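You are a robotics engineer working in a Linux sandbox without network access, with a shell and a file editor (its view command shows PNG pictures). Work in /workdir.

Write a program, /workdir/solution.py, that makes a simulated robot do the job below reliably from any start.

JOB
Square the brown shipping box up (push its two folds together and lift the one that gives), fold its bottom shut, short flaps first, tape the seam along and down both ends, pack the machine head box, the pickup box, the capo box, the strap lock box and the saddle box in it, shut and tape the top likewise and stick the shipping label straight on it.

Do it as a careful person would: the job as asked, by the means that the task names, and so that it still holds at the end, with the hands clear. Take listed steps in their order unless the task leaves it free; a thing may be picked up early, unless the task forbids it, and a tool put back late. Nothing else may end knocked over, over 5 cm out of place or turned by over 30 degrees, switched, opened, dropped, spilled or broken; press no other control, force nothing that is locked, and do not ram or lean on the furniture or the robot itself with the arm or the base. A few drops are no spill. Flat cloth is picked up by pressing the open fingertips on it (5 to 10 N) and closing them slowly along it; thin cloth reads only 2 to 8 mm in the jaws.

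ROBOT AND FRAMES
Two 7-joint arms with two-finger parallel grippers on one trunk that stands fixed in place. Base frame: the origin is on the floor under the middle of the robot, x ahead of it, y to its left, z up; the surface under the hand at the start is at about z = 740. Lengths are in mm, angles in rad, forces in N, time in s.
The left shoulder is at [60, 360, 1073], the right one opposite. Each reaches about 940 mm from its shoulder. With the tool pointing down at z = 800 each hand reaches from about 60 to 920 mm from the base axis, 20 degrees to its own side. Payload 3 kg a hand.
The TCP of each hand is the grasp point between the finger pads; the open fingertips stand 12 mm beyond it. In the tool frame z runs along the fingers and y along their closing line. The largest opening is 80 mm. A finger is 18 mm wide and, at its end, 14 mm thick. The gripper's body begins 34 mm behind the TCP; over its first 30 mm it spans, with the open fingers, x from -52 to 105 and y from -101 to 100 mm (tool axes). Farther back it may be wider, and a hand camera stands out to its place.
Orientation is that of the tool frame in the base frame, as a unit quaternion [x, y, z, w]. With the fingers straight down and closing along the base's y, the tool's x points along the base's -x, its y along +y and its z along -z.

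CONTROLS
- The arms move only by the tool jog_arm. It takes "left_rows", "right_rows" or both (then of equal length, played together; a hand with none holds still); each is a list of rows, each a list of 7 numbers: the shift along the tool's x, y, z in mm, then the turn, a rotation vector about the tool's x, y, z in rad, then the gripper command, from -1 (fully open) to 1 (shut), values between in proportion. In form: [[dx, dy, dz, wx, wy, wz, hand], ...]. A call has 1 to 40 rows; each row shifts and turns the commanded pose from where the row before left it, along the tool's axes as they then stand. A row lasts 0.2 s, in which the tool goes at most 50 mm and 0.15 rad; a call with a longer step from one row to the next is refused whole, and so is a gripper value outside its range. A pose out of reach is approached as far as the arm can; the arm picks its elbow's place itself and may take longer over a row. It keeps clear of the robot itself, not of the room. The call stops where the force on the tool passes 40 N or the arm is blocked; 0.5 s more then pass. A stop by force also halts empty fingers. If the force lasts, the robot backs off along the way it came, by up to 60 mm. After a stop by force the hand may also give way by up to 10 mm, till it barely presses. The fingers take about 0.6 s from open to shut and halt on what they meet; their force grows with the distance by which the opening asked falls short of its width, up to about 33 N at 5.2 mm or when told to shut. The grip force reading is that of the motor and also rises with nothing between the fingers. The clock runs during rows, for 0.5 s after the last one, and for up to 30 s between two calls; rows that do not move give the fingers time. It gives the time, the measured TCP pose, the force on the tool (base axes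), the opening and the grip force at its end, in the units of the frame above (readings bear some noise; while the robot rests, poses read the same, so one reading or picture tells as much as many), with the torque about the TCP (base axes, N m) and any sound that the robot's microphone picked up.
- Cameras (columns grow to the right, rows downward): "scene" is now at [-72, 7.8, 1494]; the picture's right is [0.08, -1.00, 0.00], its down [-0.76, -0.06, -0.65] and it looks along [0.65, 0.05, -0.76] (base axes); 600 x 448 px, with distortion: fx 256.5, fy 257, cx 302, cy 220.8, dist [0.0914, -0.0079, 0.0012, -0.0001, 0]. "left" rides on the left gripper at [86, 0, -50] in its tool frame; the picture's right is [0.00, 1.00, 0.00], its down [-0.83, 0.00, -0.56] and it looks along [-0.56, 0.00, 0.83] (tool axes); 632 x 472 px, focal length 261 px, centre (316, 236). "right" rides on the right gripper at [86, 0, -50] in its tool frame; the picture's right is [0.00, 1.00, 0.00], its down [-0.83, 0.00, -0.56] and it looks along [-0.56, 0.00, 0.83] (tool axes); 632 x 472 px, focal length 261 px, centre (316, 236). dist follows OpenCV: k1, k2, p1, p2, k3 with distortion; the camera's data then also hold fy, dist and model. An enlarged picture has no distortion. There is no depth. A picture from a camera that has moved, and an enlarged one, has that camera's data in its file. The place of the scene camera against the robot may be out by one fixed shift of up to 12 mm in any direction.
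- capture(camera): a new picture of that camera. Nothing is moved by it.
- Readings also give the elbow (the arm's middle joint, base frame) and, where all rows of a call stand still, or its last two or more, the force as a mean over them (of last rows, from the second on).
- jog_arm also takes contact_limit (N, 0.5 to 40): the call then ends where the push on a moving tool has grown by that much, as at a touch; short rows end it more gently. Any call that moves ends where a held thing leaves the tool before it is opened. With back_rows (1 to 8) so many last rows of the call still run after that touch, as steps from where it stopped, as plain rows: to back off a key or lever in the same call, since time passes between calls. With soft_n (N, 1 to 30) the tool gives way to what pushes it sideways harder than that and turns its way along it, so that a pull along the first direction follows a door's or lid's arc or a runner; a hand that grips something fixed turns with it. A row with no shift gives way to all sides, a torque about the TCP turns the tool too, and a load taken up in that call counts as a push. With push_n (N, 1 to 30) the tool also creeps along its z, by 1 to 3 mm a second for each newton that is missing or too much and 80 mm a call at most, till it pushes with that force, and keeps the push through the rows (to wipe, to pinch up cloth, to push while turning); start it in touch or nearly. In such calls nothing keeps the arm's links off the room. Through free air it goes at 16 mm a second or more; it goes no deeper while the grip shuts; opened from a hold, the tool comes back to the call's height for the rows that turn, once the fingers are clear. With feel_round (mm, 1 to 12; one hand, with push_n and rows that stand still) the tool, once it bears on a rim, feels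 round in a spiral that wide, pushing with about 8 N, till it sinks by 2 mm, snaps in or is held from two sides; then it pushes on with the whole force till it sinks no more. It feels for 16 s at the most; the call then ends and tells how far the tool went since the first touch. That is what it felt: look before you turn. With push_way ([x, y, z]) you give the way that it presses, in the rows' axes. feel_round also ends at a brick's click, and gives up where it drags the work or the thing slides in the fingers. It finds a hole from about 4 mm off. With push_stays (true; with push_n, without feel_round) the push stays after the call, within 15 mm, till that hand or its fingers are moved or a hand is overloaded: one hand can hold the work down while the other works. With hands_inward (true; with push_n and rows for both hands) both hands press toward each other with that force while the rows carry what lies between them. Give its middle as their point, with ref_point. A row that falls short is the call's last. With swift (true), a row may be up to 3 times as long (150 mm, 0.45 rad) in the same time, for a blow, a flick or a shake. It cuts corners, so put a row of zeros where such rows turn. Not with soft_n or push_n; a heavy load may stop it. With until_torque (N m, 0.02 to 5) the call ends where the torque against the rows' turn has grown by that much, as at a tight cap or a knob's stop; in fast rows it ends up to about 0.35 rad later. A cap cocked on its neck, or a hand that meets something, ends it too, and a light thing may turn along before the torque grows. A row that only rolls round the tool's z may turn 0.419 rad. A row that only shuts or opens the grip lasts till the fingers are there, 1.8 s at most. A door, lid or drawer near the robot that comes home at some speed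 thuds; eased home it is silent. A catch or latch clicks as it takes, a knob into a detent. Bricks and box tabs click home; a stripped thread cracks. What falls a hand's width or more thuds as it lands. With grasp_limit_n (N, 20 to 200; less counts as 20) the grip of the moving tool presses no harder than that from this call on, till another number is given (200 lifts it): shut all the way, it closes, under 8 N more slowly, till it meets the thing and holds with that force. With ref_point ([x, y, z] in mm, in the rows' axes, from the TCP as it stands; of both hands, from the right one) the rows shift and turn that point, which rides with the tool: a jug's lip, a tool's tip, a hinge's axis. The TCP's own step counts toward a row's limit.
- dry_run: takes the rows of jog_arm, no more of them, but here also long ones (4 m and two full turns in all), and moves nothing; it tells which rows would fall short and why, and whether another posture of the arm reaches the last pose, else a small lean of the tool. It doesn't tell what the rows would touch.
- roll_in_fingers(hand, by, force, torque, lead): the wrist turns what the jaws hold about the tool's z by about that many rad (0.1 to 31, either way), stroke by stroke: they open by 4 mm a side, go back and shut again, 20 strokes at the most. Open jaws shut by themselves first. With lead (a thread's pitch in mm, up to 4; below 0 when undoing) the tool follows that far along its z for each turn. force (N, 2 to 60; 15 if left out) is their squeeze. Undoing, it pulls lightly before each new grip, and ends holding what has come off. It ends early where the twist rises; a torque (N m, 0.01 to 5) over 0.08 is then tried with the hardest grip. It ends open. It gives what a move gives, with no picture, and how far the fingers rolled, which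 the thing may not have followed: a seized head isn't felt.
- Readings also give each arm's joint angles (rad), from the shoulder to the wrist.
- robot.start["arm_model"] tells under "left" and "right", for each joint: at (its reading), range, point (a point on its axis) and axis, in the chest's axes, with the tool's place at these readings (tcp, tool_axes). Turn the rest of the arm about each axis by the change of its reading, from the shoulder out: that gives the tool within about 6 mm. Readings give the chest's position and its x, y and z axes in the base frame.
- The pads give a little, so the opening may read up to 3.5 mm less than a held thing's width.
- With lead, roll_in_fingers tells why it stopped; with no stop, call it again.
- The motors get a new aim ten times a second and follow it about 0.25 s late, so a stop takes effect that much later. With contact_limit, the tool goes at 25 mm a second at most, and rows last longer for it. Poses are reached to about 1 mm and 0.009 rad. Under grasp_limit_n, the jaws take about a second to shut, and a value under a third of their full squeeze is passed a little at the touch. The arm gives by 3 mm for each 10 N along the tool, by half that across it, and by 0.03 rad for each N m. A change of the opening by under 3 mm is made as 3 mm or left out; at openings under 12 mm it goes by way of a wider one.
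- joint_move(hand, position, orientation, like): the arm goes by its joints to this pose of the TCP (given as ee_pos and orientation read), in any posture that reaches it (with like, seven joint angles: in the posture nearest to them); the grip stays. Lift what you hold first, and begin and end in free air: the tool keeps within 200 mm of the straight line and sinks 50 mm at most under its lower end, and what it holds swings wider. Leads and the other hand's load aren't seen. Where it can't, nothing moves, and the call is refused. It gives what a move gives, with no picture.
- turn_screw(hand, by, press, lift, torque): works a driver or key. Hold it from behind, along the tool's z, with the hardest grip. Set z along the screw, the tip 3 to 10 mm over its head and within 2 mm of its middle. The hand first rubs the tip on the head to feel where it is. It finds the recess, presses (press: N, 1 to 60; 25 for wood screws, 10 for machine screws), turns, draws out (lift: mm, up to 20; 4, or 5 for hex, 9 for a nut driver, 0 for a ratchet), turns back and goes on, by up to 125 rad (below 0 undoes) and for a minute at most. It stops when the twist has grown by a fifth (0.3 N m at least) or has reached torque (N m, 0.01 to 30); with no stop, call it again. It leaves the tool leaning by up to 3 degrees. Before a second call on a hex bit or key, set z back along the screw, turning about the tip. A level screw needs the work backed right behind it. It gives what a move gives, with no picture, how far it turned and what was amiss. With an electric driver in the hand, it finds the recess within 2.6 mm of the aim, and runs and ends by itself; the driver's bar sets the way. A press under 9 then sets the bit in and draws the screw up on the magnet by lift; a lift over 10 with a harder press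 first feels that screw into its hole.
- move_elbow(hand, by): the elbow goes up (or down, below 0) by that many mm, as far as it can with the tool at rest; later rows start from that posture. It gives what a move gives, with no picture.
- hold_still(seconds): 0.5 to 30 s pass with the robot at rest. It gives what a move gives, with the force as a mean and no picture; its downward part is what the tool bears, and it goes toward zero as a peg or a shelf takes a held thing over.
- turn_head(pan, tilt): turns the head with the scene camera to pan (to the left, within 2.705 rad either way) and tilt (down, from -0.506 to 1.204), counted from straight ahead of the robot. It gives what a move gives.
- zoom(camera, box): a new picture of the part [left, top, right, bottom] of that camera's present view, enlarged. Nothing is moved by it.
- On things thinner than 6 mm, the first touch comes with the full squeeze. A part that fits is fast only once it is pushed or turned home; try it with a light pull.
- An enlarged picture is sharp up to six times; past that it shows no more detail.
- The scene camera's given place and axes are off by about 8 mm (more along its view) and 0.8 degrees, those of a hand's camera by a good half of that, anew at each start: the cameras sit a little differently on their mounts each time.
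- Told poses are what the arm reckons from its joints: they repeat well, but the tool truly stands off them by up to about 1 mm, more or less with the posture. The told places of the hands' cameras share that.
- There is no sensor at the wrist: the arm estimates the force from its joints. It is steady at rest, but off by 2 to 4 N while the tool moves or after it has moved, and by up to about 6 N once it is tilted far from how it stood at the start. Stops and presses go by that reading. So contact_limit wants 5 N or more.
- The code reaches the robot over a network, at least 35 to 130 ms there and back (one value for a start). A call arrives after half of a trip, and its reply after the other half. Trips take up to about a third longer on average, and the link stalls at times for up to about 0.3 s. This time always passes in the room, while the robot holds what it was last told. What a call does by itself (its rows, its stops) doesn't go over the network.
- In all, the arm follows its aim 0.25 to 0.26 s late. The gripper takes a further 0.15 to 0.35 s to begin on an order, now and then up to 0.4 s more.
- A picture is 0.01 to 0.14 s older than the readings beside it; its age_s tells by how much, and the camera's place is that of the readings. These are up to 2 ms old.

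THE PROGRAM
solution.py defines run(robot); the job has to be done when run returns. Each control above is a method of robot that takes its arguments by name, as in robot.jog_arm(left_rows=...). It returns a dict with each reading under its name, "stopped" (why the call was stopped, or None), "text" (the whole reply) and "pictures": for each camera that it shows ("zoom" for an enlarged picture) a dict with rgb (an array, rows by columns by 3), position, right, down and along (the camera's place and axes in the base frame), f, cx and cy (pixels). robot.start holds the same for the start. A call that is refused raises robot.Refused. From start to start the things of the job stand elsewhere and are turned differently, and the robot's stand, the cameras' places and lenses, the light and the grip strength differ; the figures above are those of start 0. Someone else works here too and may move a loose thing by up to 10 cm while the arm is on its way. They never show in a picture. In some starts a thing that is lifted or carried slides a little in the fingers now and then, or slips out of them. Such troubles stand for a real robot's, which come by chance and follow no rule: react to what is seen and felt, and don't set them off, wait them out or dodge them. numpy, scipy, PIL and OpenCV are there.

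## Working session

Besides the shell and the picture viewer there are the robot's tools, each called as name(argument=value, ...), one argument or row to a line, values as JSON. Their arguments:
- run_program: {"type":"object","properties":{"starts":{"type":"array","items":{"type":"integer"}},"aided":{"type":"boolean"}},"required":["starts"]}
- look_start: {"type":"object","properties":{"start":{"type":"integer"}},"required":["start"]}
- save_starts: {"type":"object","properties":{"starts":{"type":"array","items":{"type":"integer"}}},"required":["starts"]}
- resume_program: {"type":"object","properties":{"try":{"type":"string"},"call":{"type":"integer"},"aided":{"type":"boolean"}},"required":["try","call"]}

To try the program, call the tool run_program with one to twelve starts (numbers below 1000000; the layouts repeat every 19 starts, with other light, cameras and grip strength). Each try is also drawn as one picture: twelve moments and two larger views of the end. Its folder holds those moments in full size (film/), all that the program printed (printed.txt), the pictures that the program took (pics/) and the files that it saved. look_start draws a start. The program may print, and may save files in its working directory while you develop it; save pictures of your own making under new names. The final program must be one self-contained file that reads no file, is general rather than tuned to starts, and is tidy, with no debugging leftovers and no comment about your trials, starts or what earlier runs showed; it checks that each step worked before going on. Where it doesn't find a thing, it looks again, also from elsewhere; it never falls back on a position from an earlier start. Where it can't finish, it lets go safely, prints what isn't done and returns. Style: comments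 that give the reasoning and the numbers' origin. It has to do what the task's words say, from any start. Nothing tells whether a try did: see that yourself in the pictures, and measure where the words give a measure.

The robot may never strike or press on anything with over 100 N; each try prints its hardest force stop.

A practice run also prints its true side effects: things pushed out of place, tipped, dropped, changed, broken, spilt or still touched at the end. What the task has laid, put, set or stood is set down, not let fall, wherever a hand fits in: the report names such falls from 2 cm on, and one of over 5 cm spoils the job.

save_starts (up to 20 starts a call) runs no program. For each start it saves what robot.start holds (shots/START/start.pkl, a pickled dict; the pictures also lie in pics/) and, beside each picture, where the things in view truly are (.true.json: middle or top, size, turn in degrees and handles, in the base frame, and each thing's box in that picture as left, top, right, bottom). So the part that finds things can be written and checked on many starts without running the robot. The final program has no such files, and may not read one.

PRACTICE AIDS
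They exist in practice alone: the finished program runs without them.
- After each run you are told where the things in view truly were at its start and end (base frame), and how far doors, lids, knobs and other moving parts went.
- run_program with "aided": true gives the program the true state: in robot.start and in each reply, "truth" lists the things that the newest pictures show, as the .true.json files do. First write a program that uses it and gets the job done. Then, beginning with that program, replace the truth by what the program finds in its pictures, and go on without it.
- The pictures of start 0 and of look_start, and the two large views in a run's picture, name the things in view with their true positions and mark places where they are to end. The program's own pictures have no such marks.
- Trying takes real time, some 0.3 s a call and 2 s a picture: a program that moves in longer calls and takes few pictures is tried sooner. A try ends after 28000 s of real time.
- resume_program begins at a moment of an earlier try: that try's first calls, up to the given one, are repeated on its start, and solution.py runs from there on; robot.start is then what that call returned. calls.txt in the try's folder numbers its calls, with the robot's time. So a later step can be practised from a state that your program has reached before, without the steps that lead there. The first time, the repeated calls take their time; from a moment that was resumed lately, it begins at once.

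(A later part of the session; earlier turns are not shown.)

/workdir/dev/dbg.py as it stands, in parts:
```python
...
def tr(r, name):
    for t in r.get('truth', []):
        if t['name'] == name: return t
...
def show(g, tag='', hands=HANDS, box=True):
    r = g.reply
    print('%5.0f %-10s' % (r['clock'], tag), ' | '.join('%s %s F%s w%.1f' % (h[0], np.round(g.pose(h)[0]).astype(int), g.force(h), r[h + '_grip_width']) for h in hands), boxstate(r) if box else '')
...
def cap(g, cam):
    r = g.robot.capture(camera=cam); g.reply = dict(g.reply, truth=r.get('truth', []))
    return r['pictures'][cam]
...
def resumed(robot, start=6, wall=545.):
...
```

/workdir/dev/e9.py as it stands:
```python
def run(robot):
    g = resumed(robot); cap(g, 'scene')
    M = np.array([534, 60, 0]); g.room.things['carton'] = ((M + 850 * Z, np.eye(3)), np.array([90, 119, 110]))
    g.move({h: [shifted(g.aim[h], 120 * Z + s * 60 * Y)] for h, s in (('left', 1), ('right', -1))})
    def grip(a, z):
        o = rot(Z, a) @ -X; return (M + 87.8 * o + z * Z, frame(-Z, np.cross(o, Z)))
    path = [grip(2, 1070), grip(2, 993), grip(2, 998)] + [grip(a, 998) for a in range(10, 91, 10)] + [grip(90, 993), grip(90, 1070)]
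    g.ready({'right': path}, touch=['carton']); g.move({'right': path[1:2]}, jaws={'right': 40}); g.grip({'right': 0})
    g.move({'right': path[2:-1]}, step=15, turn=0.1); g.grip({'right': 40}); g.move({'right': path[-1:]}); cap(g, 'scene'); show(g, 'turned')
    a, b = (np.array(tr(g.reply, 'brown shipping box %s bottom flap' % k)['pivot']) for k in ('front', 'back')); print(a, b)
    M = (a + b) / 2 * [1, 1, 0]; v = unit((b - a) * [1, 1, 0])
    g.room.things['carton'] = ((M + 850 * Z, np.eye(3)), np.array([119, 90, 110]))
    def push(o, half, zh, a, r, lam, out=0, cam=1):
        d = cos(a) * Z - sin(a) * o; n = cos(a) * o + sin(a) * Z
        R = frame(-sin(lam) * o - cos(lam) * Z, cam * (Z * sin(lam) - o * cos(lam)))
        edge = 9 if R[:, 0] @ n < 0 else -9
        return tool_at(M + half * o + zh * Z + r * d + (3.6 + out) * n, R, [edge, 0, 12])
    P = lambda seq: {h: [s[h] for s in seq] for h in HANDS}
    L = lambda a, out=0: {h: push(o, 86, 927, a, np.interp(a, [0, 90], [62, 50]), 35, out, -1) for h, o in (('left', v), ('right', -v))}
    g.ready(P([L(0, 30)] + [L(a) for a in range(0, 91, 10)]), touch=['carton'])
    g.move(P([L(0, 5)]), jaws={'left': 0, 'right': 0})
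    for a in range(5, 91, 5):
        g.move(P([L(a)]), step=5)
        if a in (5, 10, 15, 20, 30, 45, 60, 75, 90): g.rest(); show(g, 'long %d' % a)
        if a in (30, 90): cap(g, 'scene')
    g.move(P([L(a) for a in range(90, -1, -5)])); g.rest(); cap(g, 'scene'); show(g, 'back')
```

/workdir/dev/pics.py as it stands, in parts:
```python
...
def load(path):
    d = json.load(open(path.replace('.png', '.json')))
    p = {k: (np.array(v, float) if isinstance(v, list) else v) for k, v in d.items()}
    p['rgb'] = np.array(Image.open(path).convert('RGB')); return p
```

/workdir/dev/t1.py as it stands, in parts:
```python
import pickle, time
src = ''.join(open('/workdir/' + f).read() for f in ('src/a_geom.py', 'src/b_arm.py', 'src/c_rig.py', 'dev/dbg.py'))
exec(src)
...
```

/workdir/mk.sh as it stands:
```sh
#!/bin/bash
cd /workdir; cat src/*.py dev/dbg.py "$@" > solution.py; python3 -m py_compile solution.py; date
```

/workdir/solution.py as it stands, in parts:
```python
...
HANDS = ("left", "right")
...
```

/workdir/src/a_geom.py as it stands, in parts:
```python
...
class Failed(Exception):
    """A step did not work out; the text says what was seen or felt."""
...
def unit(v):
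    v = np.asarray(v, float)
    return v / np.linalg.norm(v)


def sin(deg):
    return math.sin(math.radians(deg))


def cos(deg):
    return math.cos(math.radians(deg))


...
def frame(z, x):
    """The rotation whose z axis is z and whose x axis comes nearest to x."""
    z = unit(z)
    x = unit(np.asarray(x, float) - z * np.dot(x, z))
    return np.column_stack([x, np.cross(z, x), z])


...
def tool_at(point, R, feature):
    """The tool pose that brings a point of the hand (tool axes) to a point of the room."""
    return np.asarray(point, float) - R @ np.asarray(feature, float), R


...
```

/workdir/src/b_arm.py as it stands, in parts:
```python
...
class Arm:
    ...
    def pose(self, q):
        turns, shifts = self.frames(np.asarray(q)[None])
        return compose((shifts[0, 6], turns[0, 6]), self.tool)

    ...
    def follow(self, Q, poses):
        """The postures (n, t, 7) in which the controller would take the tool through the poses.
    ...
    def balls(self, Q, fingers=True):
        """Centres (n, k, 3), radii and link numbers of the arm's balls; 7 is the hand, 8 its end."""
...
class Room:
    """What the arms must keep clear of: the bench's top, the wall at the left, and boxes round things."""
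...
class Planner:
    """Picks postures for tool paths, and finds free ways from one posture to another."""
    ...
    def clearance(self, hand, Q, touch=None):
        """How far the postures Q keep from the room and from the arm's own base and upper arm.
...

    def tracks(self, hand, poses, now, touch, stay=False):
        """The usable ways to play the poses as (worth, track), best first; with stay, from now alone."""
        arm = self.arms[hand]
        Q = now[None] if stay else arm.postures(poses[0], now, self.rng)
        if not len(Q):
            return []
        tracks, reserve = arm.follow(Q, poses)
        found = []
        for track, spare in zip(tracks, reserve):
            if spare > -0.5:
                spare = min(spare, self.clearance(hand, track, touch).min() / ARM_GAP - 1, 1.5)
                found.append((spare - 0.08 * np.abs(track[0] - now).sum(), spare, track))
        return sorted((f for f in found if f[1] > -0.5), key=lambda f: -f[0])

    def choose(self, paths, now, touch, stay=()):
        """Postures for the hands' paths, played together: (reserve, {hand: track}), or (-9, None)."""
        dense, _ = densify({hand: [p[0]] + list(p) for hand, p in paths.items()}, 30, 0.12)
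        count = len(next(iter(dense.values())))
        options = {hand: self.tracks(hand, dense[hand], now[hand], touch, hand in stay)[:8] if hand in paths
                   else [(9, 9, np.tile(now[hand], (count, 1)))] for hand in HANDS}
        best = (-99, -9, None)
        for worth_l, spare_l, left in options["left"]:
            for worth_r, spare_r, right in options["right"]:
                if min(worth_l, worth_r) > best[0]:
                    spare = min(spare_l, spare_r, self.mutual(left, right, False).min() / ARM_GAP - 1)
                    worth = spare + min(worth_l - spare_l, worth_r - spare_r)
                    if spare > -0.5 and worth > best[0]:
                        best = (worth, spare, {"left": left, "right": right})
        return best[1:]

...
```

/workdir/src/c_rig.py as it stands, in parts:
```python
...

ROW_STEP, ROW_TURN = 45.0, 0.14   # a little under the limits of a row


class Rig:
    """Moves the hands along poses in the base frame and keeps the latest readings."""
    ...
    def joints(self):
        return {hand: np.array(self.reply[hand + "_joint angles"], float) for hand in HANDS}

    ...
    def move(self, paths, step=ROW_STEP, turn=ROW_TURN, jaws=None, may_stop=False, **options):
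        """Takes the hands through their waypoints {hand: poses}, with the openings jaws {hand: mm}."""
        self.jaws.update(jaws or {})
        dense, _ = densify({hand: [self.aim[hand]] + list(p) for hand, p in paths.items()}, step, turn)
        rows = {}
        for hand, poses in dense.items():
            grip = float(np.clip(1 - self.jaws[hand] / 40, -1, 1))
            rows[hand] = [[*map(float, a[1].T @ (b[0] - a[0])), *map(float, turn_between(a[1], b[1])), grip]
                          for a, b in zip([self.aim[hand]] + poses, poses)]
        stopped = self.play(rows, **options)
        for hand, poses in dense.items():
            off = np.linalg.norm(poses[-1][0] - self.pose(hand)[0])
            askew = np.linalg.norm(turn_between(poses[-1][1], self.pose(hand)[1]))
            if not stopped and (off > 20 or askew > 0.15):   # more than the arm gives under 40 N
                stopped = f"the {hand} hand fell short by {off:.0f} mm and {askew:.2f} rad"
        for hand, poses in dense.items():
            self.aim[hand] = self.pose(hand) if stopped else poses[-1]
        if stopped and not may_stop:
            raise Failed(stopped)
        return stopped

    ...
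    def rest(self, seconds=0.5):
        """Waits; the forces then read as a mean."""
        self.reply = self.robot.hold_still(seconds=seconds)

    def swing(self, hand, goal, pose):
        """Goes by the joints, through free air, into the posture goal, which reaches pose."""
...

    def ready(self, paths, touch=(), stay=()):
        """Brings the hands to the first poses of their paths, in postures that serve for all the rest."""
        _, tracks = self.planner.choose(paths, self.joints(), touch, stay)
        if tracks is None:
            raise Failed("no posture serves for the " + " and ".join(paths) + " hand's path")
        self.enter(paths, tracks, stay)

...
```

```bash
cd /workdir && python3 - <<'EOF'
s=open('src/c_rig.py').read()
s=s.replace("""        rows = {}
        for hand, poses in dense.items():
            grip =""","""        rows = {}
        for hand, poses in dense.items():
            self.planner.guard(hand, self.joints()[hand], poses)
            grip =""")
open('src/c_rig.py','w').write(s)
s=open('src/b_arm.py').read()
s=s.replace("""    def tracks(self, hand""","""    def guard(self, hand, now, poses):
        \"\"\"Refuses a move that would take the arm's links into the wall or the bench.\"\"\"
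        arm = self.arms[hand]
        centres, radii, link = arm.balls(np.vstack([now, arm.follow(now[None], poses)[0][0]]))
        links = (link >= 2) & (link < 7)
        gaps = self.room.gaps(centres[:, links], radii[links], self.room.things).min(axis=1)
        if gaps.min() < min(0, gaps[0] - 2):
            raise Failed(f"the {hand} arm would touch the wall or the bench")

    def tracks(self, hand""")
open('src/b_arm.py','w').write(s)
s=open('dev/e9.py').read()
s=s.replace("120 * Z + s * 60 * Y","120 * Z")
open('dev/e9.py','w').write(s)
EOF
./mk.sh dev/e9.py
```

```text
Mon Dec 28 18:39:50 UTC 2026
```

resume_program(
  try="018_start6",
  call=86,
  aided=true,
)

```text
start 6: the program crashed; ended at 153 s after 1 calls; force stops 0; side effects: none; picture: runs/021_start6/film.png
truly, at the start (base frame, mm): brown shipping box middle [535.0, 171.0, 742.0], turned -90.0 degrees; machine head box middle [726.0, 376.0, 759.0], turned -90.0 degrees; brown shipping box inside top [490.0, 171.0, 829.0], turned -90.0 degrees; pickup box middle [411.0, 440.0, 758.0], turned -83.0 degrees; capo box middle [594.0, 447.0, 754.0], turned -87.0 degrees; strap lock box middle [798.0, 248.0, 755.0], turned -62.0 degrees; saddle box middle [821.0, 36.0, 752.0], turned -68.0 degrees; shipping label middle [680.0, -380.0, 815.0], turned -90.0 degrees; brown shipping box back wall middle [535.0, -1.0, 752.0], turned to 178.0 degrees (shut 90.0, open 0.0); red tape gun middle [548.0, -216.0, 769.0], turned 2.0 degrees; brown shipping box back bottom flap middle [441.0, -1.0, 752.0], turned to 0.0 degrees (shut 90.0, open 0.0); brown shipping box back top flap middle [629.0, -1.0, 752.0], turned to 0.0 degrees (shut 90.0, open 0.0); brown shipping box left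 bottom flap middle [445.0, 200.0, 749.0], turned to 0.0 degrees (shut 90.0, open 0.0); brown shipping box front bottom flap middle [441.0, 171.0, 742.0], turned to 0.0 degrees (shut 90.0, open 0.0); brown shipping box left wall middle [535.0, 200.0, 749.0], turned to 2.0 degrees (shut 90.0, open 0.0); brown shipping box front top flap middle [629.0, 171.0, 742.0], turned to 0.0 degrees (shut 90.0, open 0.0)
truly, at the end (base frame, mm): brown shipping box middle [446.0, 61.0, 877.0], turned -88.0 degrees; machine head box middle [726.0, 376.0, 759.0], turned -90.0 degrees; pickup box middle [411.0, 440.0, 758.0], turned -83.0 degrees; capo box middle [594.0, 447.0, 754.0], turned -87.0 degrees; strap lock box middle [798.0, 248.0, 755.0], turned -62.0 degrees; saddle box middle [821.0, 36.0, 752.0], turned -68.0 degrees; shipping label middle [680.0, -380.0, 815.0], turned -90.0 degrees; brown shipping box right bottom flap middle [538.0, -23.0, 952.0], turned to 51.1 degrees (shut 90.0, open 0.0); brown shipping box left bottom flap middle [530.0, 143.0, 952.0], turned to 50.9 degrees (shut 90.0, open 0.0); brown shipping box right wall middle [538.0, -57.0, 877.0], turned to 87.6 degrees (shut 90.0, open 0.0); brown shipping box left wall middle [531.0, 176.0, 877.0], turned to 87.6 degrees (shut 90.0, open 0.0); brown shipping box left top flap middle [531.0, 177.0, 787.0], turned to -1.1 degrees (shut 90.0, open 0.0); brown shipping box right top flap middle [537.0, -57.0, 787.0], turned to 0.7 degrees (shut 90.0, open 0.0); brown shipping box back bottom flap middle [622.0, 59.0, 972.0], turned to 0.4 degrees (shut 90.0, open 0.0); brown shipping box front bottom flap middle [446.0, 61.0, 972.0], turned to 0.0 degrees (shut 90.0, open 0.0); red tape gun middle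 [548.0, -216.0, 769.0], turned 2.0 degrees
truly, parts that move: brown shipping box back wall turns from 90 (shut) to 0 (open) degrees: 178 at the start, 178 to 178 on the way, 178 at the end; brown shipping box back bottom flap turns from 90 (shut) to 0 (open) degrees: 0 at the start, 0 to 0.4 on the way, 0.4 at the end; brown shipping box back top flap turns from 90 (shut) to 0 (open) degrees: 0 at the start, 0 to 0 on the way, 0 at the end; brown shipping box left bottom flap turns from 90 (shut) to 0 (open) degrees: 0 at the start, 0 to 50.9 on the way, 50.9 at the end; brown shipping box front bottom flap turns from 90 (shut) to 0 (open) degrees: 0 at the start, 0 to 0 on the way, 0 at the end; brown shipping box left wall turns from 90 (shut) to 0 (open) degrees: 2 at the start, 2 to 87.6 on the way, 87.6 at the end; brown shipping box front top flap turns from 90 (shut) to 0 (open) degrees: 0 at the start, 0 to 0 on the way, 0 at the end; brown shipping box right bottom flap turns from 90 (shut) to 0 (open) degrees: 51.1 at the start, 51.1 to 51.1 on the way, 51.1 at the end
Traceback (most recent call last):
  File "solution.py", line 574, in run
    g.move({h: [shifted(g.aim[h], 120 * Z)] for h, s in (('left', 1), ('right', -1))})
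    ~~~~~~^^^^^^^^^^^^^^^^^^^^^^^^^^^^^^^^^^^^^^^^^^^^^^^^^^^^^^^^^^^^^^^^^^^^^^^^^^^^
  File "solution.py", line 400, in move
    self.planner.guard(hand, self.joints()[hand], poses)
    ~~~~~~~~~~~~~~~~~~^^^^^^^^^^^^^^^^^^^^^^^^^^^^^^^^^^
  File "solution.py", line 275, in guard
    raise Failed(f"the {hand} arm would touch the wall or the bench")
<run_path>.Failed: the left arm would touch the wall or the bench
```

```bash
cd /workdir && sed -i '/120 \* Z)\] for h, s/d' dev/e9.py && sed -i 's/    def grip(a, z):/    g.ready({"left": [(np.array([400, 330, 1100.]), frame(-Z, -X))]})\n    def grip(a, z):/' dev/e9.py && ./mk.sh dev/e9.py
```

```text
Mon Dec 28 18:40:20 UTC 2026
```

resume_program(
  try="018_start6",
  call=86,
  aided=true,
)

```text
start 6: the program crashed; ended at 159 s after 4 calls; force stops 0; side effects: none; picture: runs/022_start6/film.png
truly, at the start (base frame, mm): brown shipping box middle [535.0, 171.0, 742.0], turned -90.0 degrees; machine head box middle [726.0, 376.0, 759.0], turned -90.0 degrees; brown shipping box inside top [490.0, 171.0, 829.0], turned -90.0 degrees; pickup box middle [411.0, 440.0, 758.0], turned -83.0 degrees; capo box middle [594.0, 447.0, 754.0], turned -87.0 degrees; strap lock box middle [798.0, 248.0, 755.0], turned -62.0 degrees; saddle box middle [821.0, 36.0, 752.0], turned -68.0 degrees; shipping label middle [680.0, -380.0, 815.0], turned -90.0 degrees; brown shipping box back wall middle [535.0, -1.0, 752.0], turned to 178.0 degrees (shut 90.0, open 0.0); red tape gun middle [548.0, -216.0, 769.0], turned 2.0 degrees; brown shipping box back bottom flap middle [441.0, -1.0, 752.0], turned to 0.0 degrees (shut 90.0, open 0.0); brown shipping box back top flap middle [629.0, -1.0,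 752.0], turned to 0.0 degrees (shut 90.0, open 0.0); brown shipping box left bottom flap middle [445.0, 200.0, 749.0], turned to 0.0 degrees (shut 90.0, open 0.0); brown shipping box front bottom flap middle [441.0, 171.0, 742.0], turned to 0.0 degrees (shut 90.0, open 0.0); brown shipping box left wall middle [535.0, 200.0, 749.0], turned to 2.0 degrees (shut 90.0, open 0.0); brown shipping box front top flap middle [629.0, 171.0, 742.0], turned to 0.0 degrees (shut 90.0, open 0.0)
truly, at the end (base frame, mm): brown shipping box middle [446.0, 61.0, 877.0], turned -88.0 degrees; strap lock box middle [798.0, 248.0, 755.0], turned -62.0 degrees; saddle box middle [821.0, 36.0, 752.0], turned -68.0 degrees; shipping label middle [680.0, -380.0, 815.0], turned -90.0 degrees; brown shipping box right bottom flap middle [538.0, -23.0, 952.0], turned to 51.1 degrees (shut 90.0, open 0.0); brown shipping box right wall middle [538.0, -57.0, 877.0], turned to 87.6 degrees (shut 90.0, open 0.0); brown shipping box right top flap middle [537.0, -57.0, 787.0], turned to 0.7 degrees (shut 90.0, open 0.0); brown shipping box back bottom flap middle [622.0, 59.0, 972.0], turned to 0.4 degrees (shut 90.0, open 0.0); brown shipping box front bottom flap middle [446.0, 61.0, 972.0], turned to 0.0 degrees (shut 90.0, open 0.0); red tape gun middle [548.0, -216.0, 769.0], turned 2.0 degrees; brown shipping box back wall middle [622.0, 59.0, 877.0], turned to 92.4 degrees (shut 90.0, open 0.0); brown shipping box left bottom flap middle [530.0, 143.0, 952.0], turned to 50.9 degrees (shut 90.0, open 0.0); brown shipping box front top flap middle [447.0, 61.0, 783.0], turned to 1.0 degrees (shut 90.0, open 0.0); brown shipping box left wall middle [531.0, 176.0, 877.0], turned to 87.6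 degrees (shut 90.0, open 0.0); label feeder middle [706.0, -380.0, 777.0], turned -90.0 degrees; brown shipping box left top flap middle [531.0, 177.0, 787.0], turned to -1.1 degrees (shut 90.0, open 0.0)
truly, parts that move: brown shipping box back wall turns from 90 (shut) to 0 (open) degrees: 178 at the start, 92.4 to 178 on the way, 92.4 at the end; brown shipping box back bottom flap turns from 90 (shut) to 0 (open) degrees: 0 at the start, 0 to 0.4 on the way, 0.4 at the end; brown shipping box back top flap turns from 90 (shut) to 0 (open) degrees: 0 at the start, 0 to 0 on the way, 0 at the end; brown shipping box left bottom flap turns from 90 (shut) to 0 (open) degrees: 0 at the start, 0 to 50.9 on the way, 50.9 at the end; brown shipping box front bottom flap turns from 90 (shut) to 0 (open) degrees: 0 at the start, 0 to 0 on the way, 0 at the end; brown shipping box left wall turns from 90 (shut) to 0 (open) degrees: 2 at the start, 2 to 87.6 on the way, 87.6 at the end; brown shipping box front top flap turns from 90 (shut) to 0 (open) degrees: 0 at the start, 0 to 1 on the way, 1 at the end; brown shipping box right bottom flap turns from 90 (shut) to 0 (open) degrees: 51.1 at the start, 51.1 to 51.1 on the way, 51.1 at the end
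   why right reserve 2.6 (joint 2 margin 0.43 at wp 1) clearance 121 at wp 1, nearest carton 121 [ 2.1  1.2 -1.8  1.9  1.2  1.7  1.6]
   why right reserve 1.9 (joint 7 margin 0.35 at wp 0) clearance 121 at wp 12, nearest carton 121 [-1.  -1.   1.4  1.9  1.   1.5  1.7]
   why mutual -68 at wp 2
Traceback (most recent call last):
  File "solution.py", line 578, in run
    g.ready({'right': path}, touch=['carton']); g.move({'right': path[1:2]}, jaws={'right': 40}); g.grip({'right': 0})
    ~~~~~~~^^^^^^^^^^^^^^^^^^^^^^^^^^^^^^^^^^^
  File "solution.py", line 566, in ready_why
    try: _ready(g, paths, touch, stay)
         ~~~~~~^^^^^^^^^^^^^^^^^^^^^^^
  File "solution.py", line 452, in ready
    raise Failed("no posture serves for the " + " and ".join(paths) + " hand's path")
<run_path>.Failed: no posture serves for the right hand's path
```

```bash
cd /workdir && python3 - <<'EOF'
s=open('src/b_arm.py').read()
s=s.replace("""        options = {hand: self.tracks(hand, dense[hand], now[hand], touch, hand in stay)[:8] if hand in paths
""","""        most = 60 if len(paths) - len(stay) < 2 else 12
        options = {hand: self.tracks(hand, dense[hand], now[hand], touch, hand in stay)[:most] if hand in paths
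""")
open('src/b_arm.py','w').write(s)
s=open('src/c_rig.py').read()
s=s.replace("""    def ready(self, paths""","""    def park(self, hand):
        \"\"\"Folds an idle arm back over its own base, out of the other's way and the head camera's.\"\"\"
        if np.abs(self.joints()[hand] - PARKED[hand]).max() > 0.25:
            self.swing(hand, PARKED[hand], self.planner.arms[hand].pose(PARKED[hand]))

    def ready(self, paths""")
s=s.replace("""limits of a row
""","""limits of a row
PARKED = {"left": np.array([0.1, -1.1, 0.0, 2.65, 0.0, 1.55, 0.1]),
          "right": np.array([-0.5, -1.1, 0.0, 2.65, 0.0, 1.55, -0.5])}
""")
open('src/c_rig.py','w').write(s)
EOF
sed -i 's/    g.ready({"left": \[(np.array(\[400, 330, 1100.\]).*/    g.park("left")/' dev/e9.py; ./mk.sh dev/e9.py; cat > /tmp/t.py <<'EOF'
import sys; sys.path.insert(0,'/workdir')
from solution import *
s0 = pickle.load(open('/workdir/shots/6/start.pkl','rb'))
P = Planner(s0, Room())
for h in HANDS:
    a=P.arms[h]; print(a.low,a.high, s0[h+'_joint angles'], a.pose(s0[h+'_joint angles']))
    for q in (PARKED[h], PARKED[h]*[1,1,1,1,1,0,1]+[0,0,0,0,0,0.9,0], PARKED[h]*[1,1,1,1,1,0,1]+[0,0,0,0,0,0.6,0]):
        p,R=a.pose(q); print(h,p,R[:,2],R[:,0],P.clearance(h,q[None]))
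EOF
python3 /tmp/t.py
```

```text
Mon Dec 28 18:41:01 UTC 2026
[-2.9 -1.7 -2.9  0.1 -2.9 -0.6 -3.6] [2.9 1.7 2.9 3.  2.9 3.1 2.1] [-0.126, -0.637, 0.054, 2.754, 0.037, 1.025, -0.103] (array([ 396.5,  383.9, 1039.9]), array([[-1.,  0., -0.],
       [ 0.,  1.,  0.],
       [ 0.,  0., -1.]]))
left [ 293.3  336.5 1177.3] [ 0. -0. -1.] [-1. -0. -0.] [21.]
left [ 396.1  326.2 1277.2] [ 0.6 -0.1 -0.8] [-0.8 -0.  -0.6] [21.]
left [ 417.6  324.  1340.8] [ 0.8 -0.1 -0.5] [-0.6 -0.  -0.8] [21.]
[-2.9 -1.7 -2.9  0.1 -2.9 -0.6 -3.6] [2.9 1.7 2.9 3.  2.9 3.1 2.1] [0.445, 0.066, 0.084, 2.185, -0.007, 0.892, 0.534] (array([527.5, -87.3, 998.6]), array([[-1.,  0., -0.],
       [ 0.,  1., -0.],
       [ 0., -0., -1.]]))
right [ 265.9 -472.5 1177.2] [ 0. -0. -1.] [-1. -0. -0.] [137.5]
right [ 356.5 -522.  1277.1] [ 0.6 -0.3 -0.8] [-0.8 -0.1 -0.6] [222.1]
right [ 375.5 -532.4 1340.8] [ 0.7 -0.4 -0.5] [-0.7 -0.2 -0.7] [222.1]
```

resume_program(
  try="018_start6",
  call=86,
  aided=true,
)

```text
start 6: the program crashed; ended at 190 s after 25 calls; force stops 1, the hardest at 43 N; side effects: post carton back bottom is still touched; post carton front bottom is still touched; picture: runs/023_start6/film.png
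truly, at the start (base frame, mm): brown shipping box middle [535.0, 171.0, 742.0], turned -90.0 degrees; machine head box middle [726.0, 376.0, 759.0], turned -90.0 degrees; brown shipping box inside top [490.0, 171.0, 829.0], turned -90.0 degrees; pickup box middle [411.0, 440.0, 758.0], turned -83.0 degrees; capo box middle [594.0, 447.0, 754.0], turned -87.0 degrees; strap lock box middle [798.0, 248.0, 755.0], turned -62.0 degrees; saddle box middle [821.0, 36.0, 752.0], turned -68.0 degrees; shipping label middle [680.0, -380.0, 815.0], turned -90.0 degrees; brown shipping box back wall middle [535.0, -1.0, 752.0], turned to 178.0 degrees (shut 90.0, open 0.0); red tape gun middle [548.0, -216.0, 769.0], turned 2.0 degrees; brown shipping box back bottom flap middle [441.0, -1.0, 752.0], turned to 0.0 degrees (shut 90.0, open 0.0); brown shipping box back top flap middle [629.0, -1.0, 752.0], turned to 0.0 degrees (shut 90.0, open 0.0); brown shipping box left bottom flap middle [445.0, 200.0, 749.0], turned to 0.0 degrees (shut 90.0, open 0.0); brown shipping box front bottom flap middle [441.0, 171.0, 742.0], turned to 0.0 degrees (shut 90.0, open 0.0); brown shipping box left wall middle [535.0, 200.0, 749.0], turned to 2.0 degrees (shut 90.0, open 0.0); brown shipping box front top flap middle [629.0, 171.0, 742.0], turned to 0.0 degrees (shut 90.0, open 0.0)
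truly, at the end (base frame, mm): brown shipping box middle [532.0, -28.0, 877.0], turned -2.0 degrees; machine head box middle [726.0, 376.0, 759.0], turned -90.0 degrees; pickup box middle [411.0, 440.0, 758.0], turned -83.0 degrees; capo box middle [594.0, 447.0, 754.0], turned -87.0 degrees; strap lock box middle [798.0, 248.0, 755.0], turned -62.0 degrees; saddle box middle [821.0, 36.0, 752.0], turned -68.0 degrees; shipping label middle [680.0, -380.0, 815.0], turned -90.0 degrees; brown shipping box front bottom flap middle [532.0, -25.0, 972.0], turned to 3.5 degrees (shut 90.0, open 0.0); brown shipping box back bottom flap middle [540.0, 145.0, 972.0], turned to 3.5 degrees (shut 90.0, open 0.0); brown shipping box back wall middle [540.0, 148.0, 877.0], turned to 90.1 degrees (shut 90.0, open 0.0); brown shipping box right bottom flap middle [619.0, 56.0, 952.0], turned to 51.1 degrees (shut 90.0, open 0.0); brown shipping box left bottom flap middle [453.0, 64.0, 952.0], turned to 50.9 degrees (shut 90.0, open 0.0); brown shipping box right wall middle [653.0, 55.0, 877.0], turned to 89.9 degrees (shut 90.0, open 0.0); brown shipping box left wall middle [419.0, 65.0, 877.0], turned to 89.9 degrees (shut 90.0, open 0.0); brown shipping box front top flap middle [532.0, -27.0, 783.0], turned to 0.6 degrees (shut 90.0, open 0.0); brown shipping box left top flap middle [418.0, 65.0, 787.0], turned to -1.1 degrees (shut 90.0, open 0.0)
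truly, parts that move: brown shipping box back wall turns from 90 (shut) to 0 (open) degrees: 178 at the start, 90.1 to 178 on the way, 90.1 at the end; brown shipping box back bottom flap turns from 90 (shut) to 0 (open) degrees: 0 at the start, -0.1 to 3.7 on the way, 3.5 at the end; brown shipping box back top flap turns from 90 (shut) to 0 (open) degrees: 0 at the start, 0 to 0 on the way, 0 at the end; brown shipping box left bottom flap turns from 90 (shut) to 0 (open) degrees: 0 at the start, 0 to 50.9 on the way, 50.9 at the end; brown shipping box front bottom flap turns from 90 (shut) to 0 (open) degrees: 0 at the start, -0.1 to 3.7 on the way, 3.5 at the end; brown shipping box left wall turns from 90 (shut) to 0 (open) degrees: 2 at the start, 2 to 89.9 on the way, 89.9 at the end; brown shipping box front top flap turns from 90 (shut) to 0 (open) degrees: 0 at the start, 0 to 1 on the way, 0.6 at the end; brown shipping box right bottom flap turns from 90 (shut) to 0 (open) degrees: 51.1 at the start, 51 to 51.1 on the way, 51.1 at the end
  171 turned     l [ 293  337 1177] F[ 0.4 -0.1  0.5] w0.0 | r [ 534  -28 1070] F[-0.4 -0.1  0.4] w40.3 BOX [531.0, -29.0, 877.0] y0.0 t90 lbf:50.8 lw:87.1 rbf:51 rw:87.1
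[531. -29. 928.] [540. 147. 928.]
  183 long 5     l [540 159 994] F[ 0.8  4.7 -0.3] w0.0 | r [531 -41 994] F[ 0.9 -4.9  1.6] w0.0 BOX [532.0, -29.0, 877.0] y-2.0 t90 bbf:3.5 fbf:3.5 lbf:50.8 lw:89.9 rbf:51 rw:89.9
  185 long 10    l [542 159 993] F[ 0.8 15.6  0.1] w0.0 | r [533 -40 993] F[ -0.4 -16.3   1.6] w0.0 BOX [532.0, -28.0, 877.0] y-2.0 t90 bbf:3.6 fbf:3.6 lbf:50.9 lw:89.9 rbf:51 rw:89.9
  187 long 15    l [544 159 993] F[ 1.4 27.6  1.6] w0.0 | r [535 -40 991] F[ -1.3 -28.5   2.8] w0.0 BOX [532.0, -28.0, 877.0] y-2.0 t90 bbf:3.6 fbf:3.6 lbf:50.9 lw:89.9 rbf:51 rw:89.9
  189 long 20    l [544 159 992] F[ 1.6 38.2  2.6] w0.0 | r [536 -39 990] F[ -1.4 -38.9   4.3] w0.0 BOX [532.0, -28.0, 877.0] y-2.0 t90 bbf:3.7 fbf:3.7 lbf:50.9 lw:89.9 rbf:51.1 rw:89.9
   NOTE #25 jog_arm ['stopped in row 2 (right hand): the force on the tool passed its limit at 43 N (the readings are from after the stop); the commanded pose is now the measured one']
Traceback (most recent call last):
  File "solution.py", line 601, in run
    g.move(P([L(a)]), step=5)
    ~~~~~~^^^^^^^^^^^^^^^^^^^
  File "solution.py", line 416, in move
    raise Failed(stopped)
<run_path>.Failed: stopped in row 2 (right hand): the force on the tool passed its limit at 43 N (the readings are from after the stop); the commanded pose is now the measured one
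```

```bash
cd /workdir
sed -n 86,104p runs/023_start6/calls.txt; cat > dev/e10.py <<'EOF'
def run(robot):
    g = resumed(robot); cap(g, 'scene')
    a, b = (np.array(tr(g.reply, 'brown shipping box %s bottom flap' % k)['pivot']) for k in ('front', 'back')); print(a, b)
    M = (a + b) / 2 * [1, 1, 0]; v = Y; u = X
    g.room.things['carton'] = ((M + 850 * Z, np.eye(3)), np.array([119, 90, 110]))
    def push(o, half, zh, a, r, lam, out=0, cam=1, side=0):
        d = cos(a) * Z - sin(a) * o; n = cos(a) * o + sin(a) * Z
        R = frame(-sin(lam) * o - cos(lam) * Z, cam * (Z * sin(lam) - o * cos(lam)))
        edge = 9 if R[:, 0] @ n < 0 else -9
        return tool_at(M + half * o + zh * Z + r * d + (3.6 + out) * n + side * u, R, [edge, 0, 12])
    hold = lambda h, s=-8: tool_at(M - s * v + (927.1 + h) * Z, frame(-sin(20) * v - cos(20) * Z, -v), [-9, 0, 12])
    A = lambda a, out=0: push(-v, 86, 927, a, 50, 70, out, 1, -40)
    L = [hold(150, -5), hold(60, -5), hold(0, -5)] + [hold(0, -5)] * 5
    R = [A(0, 40)] * 3 + [A(a) for a in (0, 20, 40, 60, 78)]
    try: g.ready({'left': L, 'right': R}, touch=['carton'])
    except Failed: g.ready({'right': R}, touch=['carton']); g.ready({'left': L[:1]}, touch=['carton'])
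    g.move({'left': L[1:2], 'right': R[1:2]}, jaws={'left': 80, 'right': 0}); cap(g, 'scene'); cap(g, 'left'); show(g, 'over')
    for h in (40, 20, 0, -3): g.move({'left': [hold(h, -5)]}, step=10); g.rest(); show(g, 'hold %d' % h, ['left'])
    for a in (0, 20, 40, 60, 78): g.move({'right': [A(a)]}, step=10); g.rest(); show(g, 'A %d' % a)
    cap(g, 'scene'); cap(g, 'left')
    g.move({'right': [A(a) for a in (60, 40, 20)] + [A(10, 30)]}); g.rest(); show(g, 'A back')
    g.move({'left': [hold(150, -5)]}, step=20); g.rest(3); cap(g, 'scene'); show(g, 'H up')
    a, b = (np.array(tr(g.reply, 'brown shipping box %s bottom flap' % k)['pivot']) for k in ('front', 'back')); print(a, b)
    M = (a + b) / 2 * [1, 1, 0]
    P = lambda seq: {h: [s[h] for s in seq] for h in HANDS}
    B = lambda a, out=0: {h: push(o, 86, 927, a, np.interp(a, [0, 90], [62, 50]), 35, out, -1) for h, o in (('left', v), ('right', -v))}
    g.ready(P([B(0, 30)] + [B(a) for a in range(0, 91, 10)]), touch=['carton'])
    g.move(P([B(0, 5)]), jaws={'left': 0, 'right': 0})
    for a in range(5, 96, 5):
        g.move(P([B(a)]), step=5)
        if a in (10, 20, 30, 45, 60, 75, 90, 95): g.rest(); show(g, 'long %d' % a)
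    cap(g, 'scene')
    g.move(P([B(a) for a in range(90, 19, -5)] + [B(20, 40)])); g.rest(); cap(g, 'scene'); show(g, 'back')
EOF
./mk.sh dev/e10.py
```

```text
86 153.0 s capture
87 153.1 s capture
88 155.4 s joint_move
89 157.3 s joint_move
90 159.1 s joint_move
91 160.8 s joint_move
92 161.8 s jog_arm
93 163.6 s jog_arm
94 168.2 s jog_arm
95 170.0 s jog_arm
96 170.9 s jog_arm
97 171.0 s capture
98 173.1 s joint_move
99 175.0 s joint_move
100 177.2 s joint_move
101 179.4 s joint_move
102 180.7 s jog_arm
103 181.8 s jog_arm
104 182.9 s hold_still
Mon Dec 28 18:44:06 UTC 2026
```

resume_program(
  try="023_start6",
  call=97,
  aided=true,
)

```text
start 6: the program crashed; ended at 241 s after 59 calls; force stops 1, the hardest at 40 N; side effects: post carton back bottom is still touched; post carton front bottom is still touched; picture: runs/024_start6/film.png
truly, at the start (base frame, mm): brown shipping box middle [535.0, 171.0, 742.0], turned -90.0 degrees; machine head box middle [726.0, 376.0, 759.0], turned -90.0 degrees; brown shipping box inside top [490.0, 171.0, 829.0], turned -90.0 degrees; pickup box middle [411.0, 440.0, 758.0], turned -83.0 degrees; capo box middle [594.0, 447.0, 754.0], turned -87.0 degrees; strap lock box middle [798.0, 248.0, 755.0], turned -62.0 degrees; saddle box middle [821.0, 36.0, 752.0], turned -68.0 degrees; shipping label middle [680.0, -380.0, 815.0], turned -90.0 degrees; brown shipping box back wall middle [535.0, -1.0, 752.0], turned to 178.0 degrees (shut 90.0, open 0.0); red tape gun middle [548.0, -216.0, 769.0], turned 2.0 degrees; brown shipping box back bottom flap middle [441.0, -1.0, 752.0], turned to 0.0 degrees (shut 90.0, open 0.0); brown shipping box back top flap middle [629.0, -1.0, 752.0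], turned to 0.0 degrees (shut 90.0, open 0.0); brown shipping box left bottom flap middle [445.0, 200.0, 749.0], turned to 0.0 degrees (shut 90.0, open 0.0); brown shipping box front bottom flap middle [441.0, 171.0, 742.0], turned to 0.0 degrees (shut 90.0, open 0.0); brown shipping box left wall middle [535.0, 200.0, 749.0], turned to 2.0 degrees (shut 90.0, open 0.0); brown shipping box front top flap middle [629.0, 171.0, 742.0], turned to 0.0 degrees (shut 90.0, open 0.0)
truly, at the end (base frame, mm): brown shipping box middle [569.0, 72.0, 877.0], turned -3.0 degrees; machine head box middle [726.0, 376.0, 759.0], turned -90.0 degrees; pickup box middle [411.0, 440.0, 758.0], turned -83.0 degrees; capo box middle [594.0, 447.0, 754.0], turned -87.0 degrees; saddle box middle [821.0, 36.0, 752.0], turned -68.0 degrees; shipping label middle [680.0, -380.0, 815.0], turned -90.0 degrees; brown shipping box front bottom flap middle [570.0, 75.0, 972.0], turned to 3.5 degrees (shut 90.0, open 0.0); brown shipping box left bottom flap middle [492.0, 165.0, 951.0], turned to 51.5 degrees (shut 90.0, open 0.0); brown shipping box back bottom flap middle [580.0, 245.0, 972.0], turned to 3.6 degrees (shut 90.0, open 0.0); brown shipping box right bottom flap middle [657.0, 155.0, 952.0], turned to 51.0 degrees (shut 90.0, open 0.0); brown shipping box left wall middle [458.0, 167.0, 877.0], turned to 89.9 degrees (shut 90.0, open 0.0); brown shipping box right wall middle [691.0, 153.0, 877.0], turned to 89.9 degrees (shut 90.0, open 0.0); brown shipping box front top flap middle [570.0, 75.0, 783.0], turned to 2.7 degrees (shut 90.0, open 0.0); brown shipping box left top flap middle [457.0, 167.0, 787.0], turned to -0.9 degrees (shut 90.0, open 0.0); brown shipping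 box right top flap middle [691.0, 153.0, 787.0], turned to 0.8 degrees (shut 90.0, open 0.0); red tape gun middle [548.0, -216.0, 769.0], turned 2.0 degrees
truly, parts that move: brown shipping box back wall turns from 90 (shut) to 0 (open) degrees: 178 at the start, 90.1 to 178 on the way, 90.1 at the end; brown shipping box back bottom flap turns from 90 (shut) to 0 (open) degrees: 0 at the start, -1.5 to 3.7 on the way, 3.6 at the end; brown shipping box back top flap turns from 90 (shut) to 0 (open) degrees: 0 at the start, 0 to 0.9 on the way, 0.7 at the end; brown shipping box left bottom flap turns from 90 (shut) to 0 (open) degrees: 0 at the start, 0 to 90.2 on the way, 51.5 at the end; brown shipping box front bottom flap turns from 90 (shut) to 0 (open) degrees: 0 at the start, -0.4 to 8.4 on the way, 3.5 at the end; brown shipping box left wall turns from 90 (shut) to 0 (open) degrees: 2 at the start, 2 to 89.9 on the way, 89.9 at the end; brown shipping box front top flap turns from 90 (shut) to 0 (open) degrees: 0 at the start, -3.6 to 3.2 on the way, 2.7 at the end; brown shipping box right bottom flap turns from 90 (shut) to 0 (open) degrees: 51.1 at the start, 50.9 to 89.8 on the way, 51 at the end
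-4.8  2.3] w0.0 BOX [545.0, 13.0, 877.0] y-3.0 t90 fbf:6.5 lbf:90.1 lw:87.8 rbf:89.7 rw:87.8
  198 A 78       l [536  60 940] F[-0.8  2.1  5. ] w79.9 | r [496  11 953] F[ 0.4 -5.8  2.6] w0.0 BOX [546.0, 22.0, 877.0] y-3.0 t90 fbf:4.4 lbf:90.1 lw:87.8 rbf:89.8 rw:87.8
  201 A back     l [535  59 941] F[-1.7 -0.8  5. ] w79.9 | r [496 -66 978] F[ 0.4 -1.2  0.8] w0.0 BOX [545.0, 21.0, 877.0] y-3.0 t90 lbf:90.1 lw:87.8 rbf:89.8 rw:87.8
  207 H up       l [ 535   60 1091] F[-0.1  0.6 -0.4] w79.9 | r [496 -66 978] F[ 0.4 -1.5  0.5] w0.0 BOX [546.0, 22.0, 877.0] y-3.0 t90 lbf:51.6 lw:87.9 rbf:51.1 rw:87.9
[546.  22. 928.] [562. 196. 928.]
   posture off by 0.14
  222 long 10    l [554 203 992] F[0.3 1.1 0.4] w0.0 | r [554  15 992] F[ 0.7 -1.1  2.4] w0.0 BOX [531.0, 38.0, 904.0] y-11.0 t99 lbf:51.5 lw:87.4 rbf:50.9 rw:87.4
  225 long 20    l [554 194 992] F[-4.1  2.9  7.9] w0.0 | r [554  25 989] F[ 0.1 -1.7  2.2] w0.0 BOX [531.0, 36.0, 900.0] y-11.0 t98 lbf:51.5 lw:87.2 rbf:50.9 rw:87.2
  228 long 30    l [556 188 990] F[ 0.2  7.4 13.3] w0.0 | r [554  32 984] F[ 3.3 -6.6  1.7] w0.0 BOX [532.0, 42.0, 895.0] y-13.0 t97 bbf:2.9 fbf:2.9 lbf:51.6 lw:89.3 rbf:51 rw:89.3
  232 long 45    l [554 172 974] F[0.6 1.6 0.2] w0.0 | r [554  46 974] F[ 0.6 -1.1  0.3] w0.0 BOX [546.0, 75.0, 877.0] y-8.0 t90 lbf:51.4 lw:87.6 rbf:50.9 rw:87.6
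  236 long 60    l [556 158 975] F[ 0.7 20.4  3.5] w0.0 | r [556  60 972] F[ -0.6 -20.7   1.5] w0.0 BOX [568.0, 77.0, 877.0] y-4.0 t87 bbf:3.7 fbf:3.6 ftf:-3.6 lbf:51.4 lw:89.9 rbf:51 rw:89.9
  239 long 75    l [558 160 965] F[-0.5 31.1 10.9] w0.0 | r [558  61 959] F[ -1.7 -30.2   3.9] w0.0 BOX [568.0, 74.0, 877.0] y-4.0 t90 bbf:3.7 fbf:3.6 ftf:3.2 lbf:51.5 lw:89.9 rbf:51 rw:89.9
   NOTE #59 jog_arm ['stopped in row 1 (left hand): the force on the tool passed its limit at 40 N (the readings are from after the stop); the commanded pose is now the measured one']
Traceback (most recent call last):
  File "solution.py", line 608, in run
    g.move(P([B(a)]), step=5)
    ~~~~~~^^^^^^^^^^^^^^^^^^^
  File "solution.py", line 416, in move
    raise Failed(stopped)
<run_path>.Failed: stopped in row 1 (left hand): the force on the tool passed its limit at 40 N (the readings are from after the stop); the commanded pose is now the measured one
```

```bash
cd /workdir && head -16 runs/024_start6/printed.txt | cut -c1-220; ls runs/024_start6/pics | grep png | tail -8
```

```text
[531. -29. 928.] [540. 147. 928.]
  179 over       l [ 535   60 1001] F[0.3 0.7 1.3] w79.9 | r [496 -85 973] F[ 0.4 -1.   0.5] w0.0 BOX [531.0, -29.0, 877.0] y0.0 t90 lbf:50.8 lw:87.1 rbf:51 rw:87.1
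  181 hold 40    l [535  60 983] F[0.  1.  3.6] w79.9 BOX [532.0, -29.0, 877.0] y0.0 t90 lbf:60.8 lw:87.3 rbf:60.4 rw:87.3
  184 hold 20    l [535  60 963] F[-0.3  0.8  3.9] w79.9 BOX [541.0, -30.0, 877.0] y0.0 t90 lbf:71.7 lw:87.6 rbf:74.9 rw:87.6
  186 hold 0     l [535  59 943] F[-1.8  0.7  5.1] w79.5 BOX [544.0, -30.0, 877.0] y0.0 t90 lbf:87.5 lw:87.8 rbf:87.9 rw:87.8
  187 hold -3    l [535  59 941] F[-2.3  0.6  5.6] w79.2 BOX [545.0, -30.0, 877.0] y0.0 t90 lbf:89.3 lw:87.8 rbf:89.2 rw:87.8
  190 A 0        l [535  59 941] F[-2.1  0.6  5.4] w79.2 | r [496 -45 973] F[ 0.9 -2.   1.7] w0.0 BOX [545.0, -30.0, 877.0] y0.0 t90 lbf:89.3 lw:87.8 rbf:89.3 rw:87.8
  192 A 20       l [536  60 941] F[-0.7  2.6  5.5] w79.9 | r [496 -29 970] F[ 0.9 -5.7  2.6] w0.0 BOX [546.0, -20.0, 877.0] y0.0 t90 fbf:7.4 lbf:89.9 lw:87.8 rbf:89.6 rw:87.8
  194 A 40       l [536  60 940] F[-0.6  2.4  4.8] w79.9 | r [496  -7 980] F[ 0.  -5.1  1.2] w0.0 BOX [545.0, -1.0, 877.0] y-2.0 t90 fbf:8.4 lbf:90.2 lw:87.8 rbf:89.8 rw:87.8
  196 A 60       l [536  60 940] F[-0.3  2.1  5.1] w79.9 | r [496   5 967] F[ 1.  -4.8  2.3] w0.0 BOX [545.0, 13.0, 877.0] y-3.0 t90 fbf:6.5 lbf:90.1 lw:87.8 rbf:89.7 rw:87.8
  198 A 78       l [536  60 940] F[-0.8  2.1  5. ] w79.9 | r [496  11 953] F[ 0.4 -5.8  2.6] w0.0 BOX [546.0, 22.0, 877.0] y-3.0 t90 fbf:4.4 lbf:90.1 lw:87.8 rbf:89.8 rw:87.8
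  201 A back     l [535  59 941] F[-1.7 -0.8  5. ] w79.9 | r [496 -66 978] F[ 0.4 -1.2  0.8] w0.0 BOX [545.0, 21.0, 877.0] y-3.0 t90 lbf:90.1 lw:87.8 rbf:89.8 rw:87.8
  207 H up       l [ 535   60 1091] F[-0.1  0.6 -0.4] w79.9 | r [496 -66 978] F[ 0.4 -1.5  0.5] w0.0 BOX [546.0, 22.0, 877.0] y-3.0 t90 lbf:51.6 lw:87.9 rbf:51.1 rw:87.9
[546.  22. 928.] [562. 196. 928.]
   posture off by 0.14
  222 long 10    l [554 203 992] F[0.3 1.1 0.4] w0.0 | r [554  15 992] F[ 0.7 -1.1  2.4] w0.0 BOX [531.0, 38.0, 904.0] y-11.0 t99 lbf:51.5 lw:87.4 rbf:50.9 rw:87.4
128_scene.png
129_scene.png
134_scene.png
135_left.png
155_scene.png
156_left.png
161_scene.png
```

```bash
cd /workdir && head -7 runs/018_start6/printed.txt | cut -c1-200
python3 - <<'EOF'
s=open('/workdir/dev/e10.py').read()
a=s.index("    A = lambda"); b=s.index("    g.move({'left': [hold(150, -5)]}, step=20)")
s=s[:a]+'''    def A(a, back=0):
        o = -v; d = cos(a) * Z - sin(a) * o; n = cos(a) * o + sin(a) * Z
        R = frame(cos(15) * u - sin(15) * d, -d)
        return M + 86 * o + 927 * Z + 55 * d + 1.8 * n - 102 * u - back * R[:, 2], R
    v = unit((b - a) * [1, 1, 0]); u = np.cross(v, Z)
    L = [hold(150, -5), hold(60, -5), hold(0, -5)] + [hold(0, -5)] * 5
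    R = [A(0, 50)] * 3 + [A(a) for a in (0, 20, 40, 58)] + [A(50, 50)]
    g.ready({'left': L, 'right': R}, touch=['carton'])
    g.move({'left': L[1:2], 'right': R[1:2]}, jaws={'left': 80, 'right': 40}); show(g, 'over')
    for h in (0, -3): g.move({'left': [hold(h, -5)]}, step=10); g.rest(); show(g, 'hold %d' % h, ['left'])
    g.move({'right': [A(0)]}, step=15); g.grip({'right': 0}); cap(g, 'scene'); show(g, 'gripped')
    for a in (20, 40, 58): g.move({'right': [A(a - 10), A(a)]}, step=10, turn=0.06); g.rest(); show(g, 'A %d' % a); print(100 * np.array(g.reply['right_torque']))
    cap(g, 'scene')
    g.move({'right': [A(45), A(35)]}); g.grip({'right': 25}); g.move({'right': [A(35, 50)]}); g.rest(); show(g, 'A back')
'''+s[b:]
open('/workdir/dev/e10.py','w').write(s)
EOF
./mk.sh dev/e10.py
```

```text
   posture off by 0.22
  100 near       l [534 203 974] F[-0.1  2.4  0.2] w0.0 | r [534 -83 975] F[-0.6 -1.2  1.2] w0.0 BOX [446.0, 60.0, 877.0] y-90.0 t90 lw:89.7 rw:89.7
  102 fold 15    l [535 181 974] F[0.7 6.9 1. ] w0.0 | r [535 -61 973] F[ 0.6 -6.6  2.2] w0.0 BOX [446.0, 60.0, 877.0] y-90.0 t90 lbf:12.4 lw:89.7 rbf:13.1 rw:89.7
  105 back       l [534 193 974] F[ 0.7  1.6 -0.1] w0.0 | r [535 -73 974] F[ 0.7 -1.4  1.7] w0.0 BOX [446.0, 60.0, 877.0] y-90.0 t90 lw:89.6 rw:89.6
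  108 fold 30    l [535 161 986] F[0.4 8.6 1. ] w0.0 | r [535 -41 986] F[ 0.6 -5.8  4.1] w0.0 BOX [447.0, 60.0, 877.0] y-90.0 t90 lbf:27.2 lw:89.6 rbf:27.9 rw:89.6
  111 back       l [534 193 974] F[0.3 1.7 1.2] w0.0 | r [535 -73 975] F[ 0.3 -0.4  1.7] w0.0 BOX [446.0, 61.0, 877.0] y-90.0 t90 lbf:11.2 lw:89.5 rbf:11.5 rw:89.5
  115 fold 50    l [535 154 968] F[-0.6  4.3  6.6] w0.0 | r [535 -33 968] F[ 0.  -3.1  7.5] w0.0 BOX [447.0, 61.0, 877.0] y-90.0 t90 lbf:47.4 lw:89 rbf:47 rw:89
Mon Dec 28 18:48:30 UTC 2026
```

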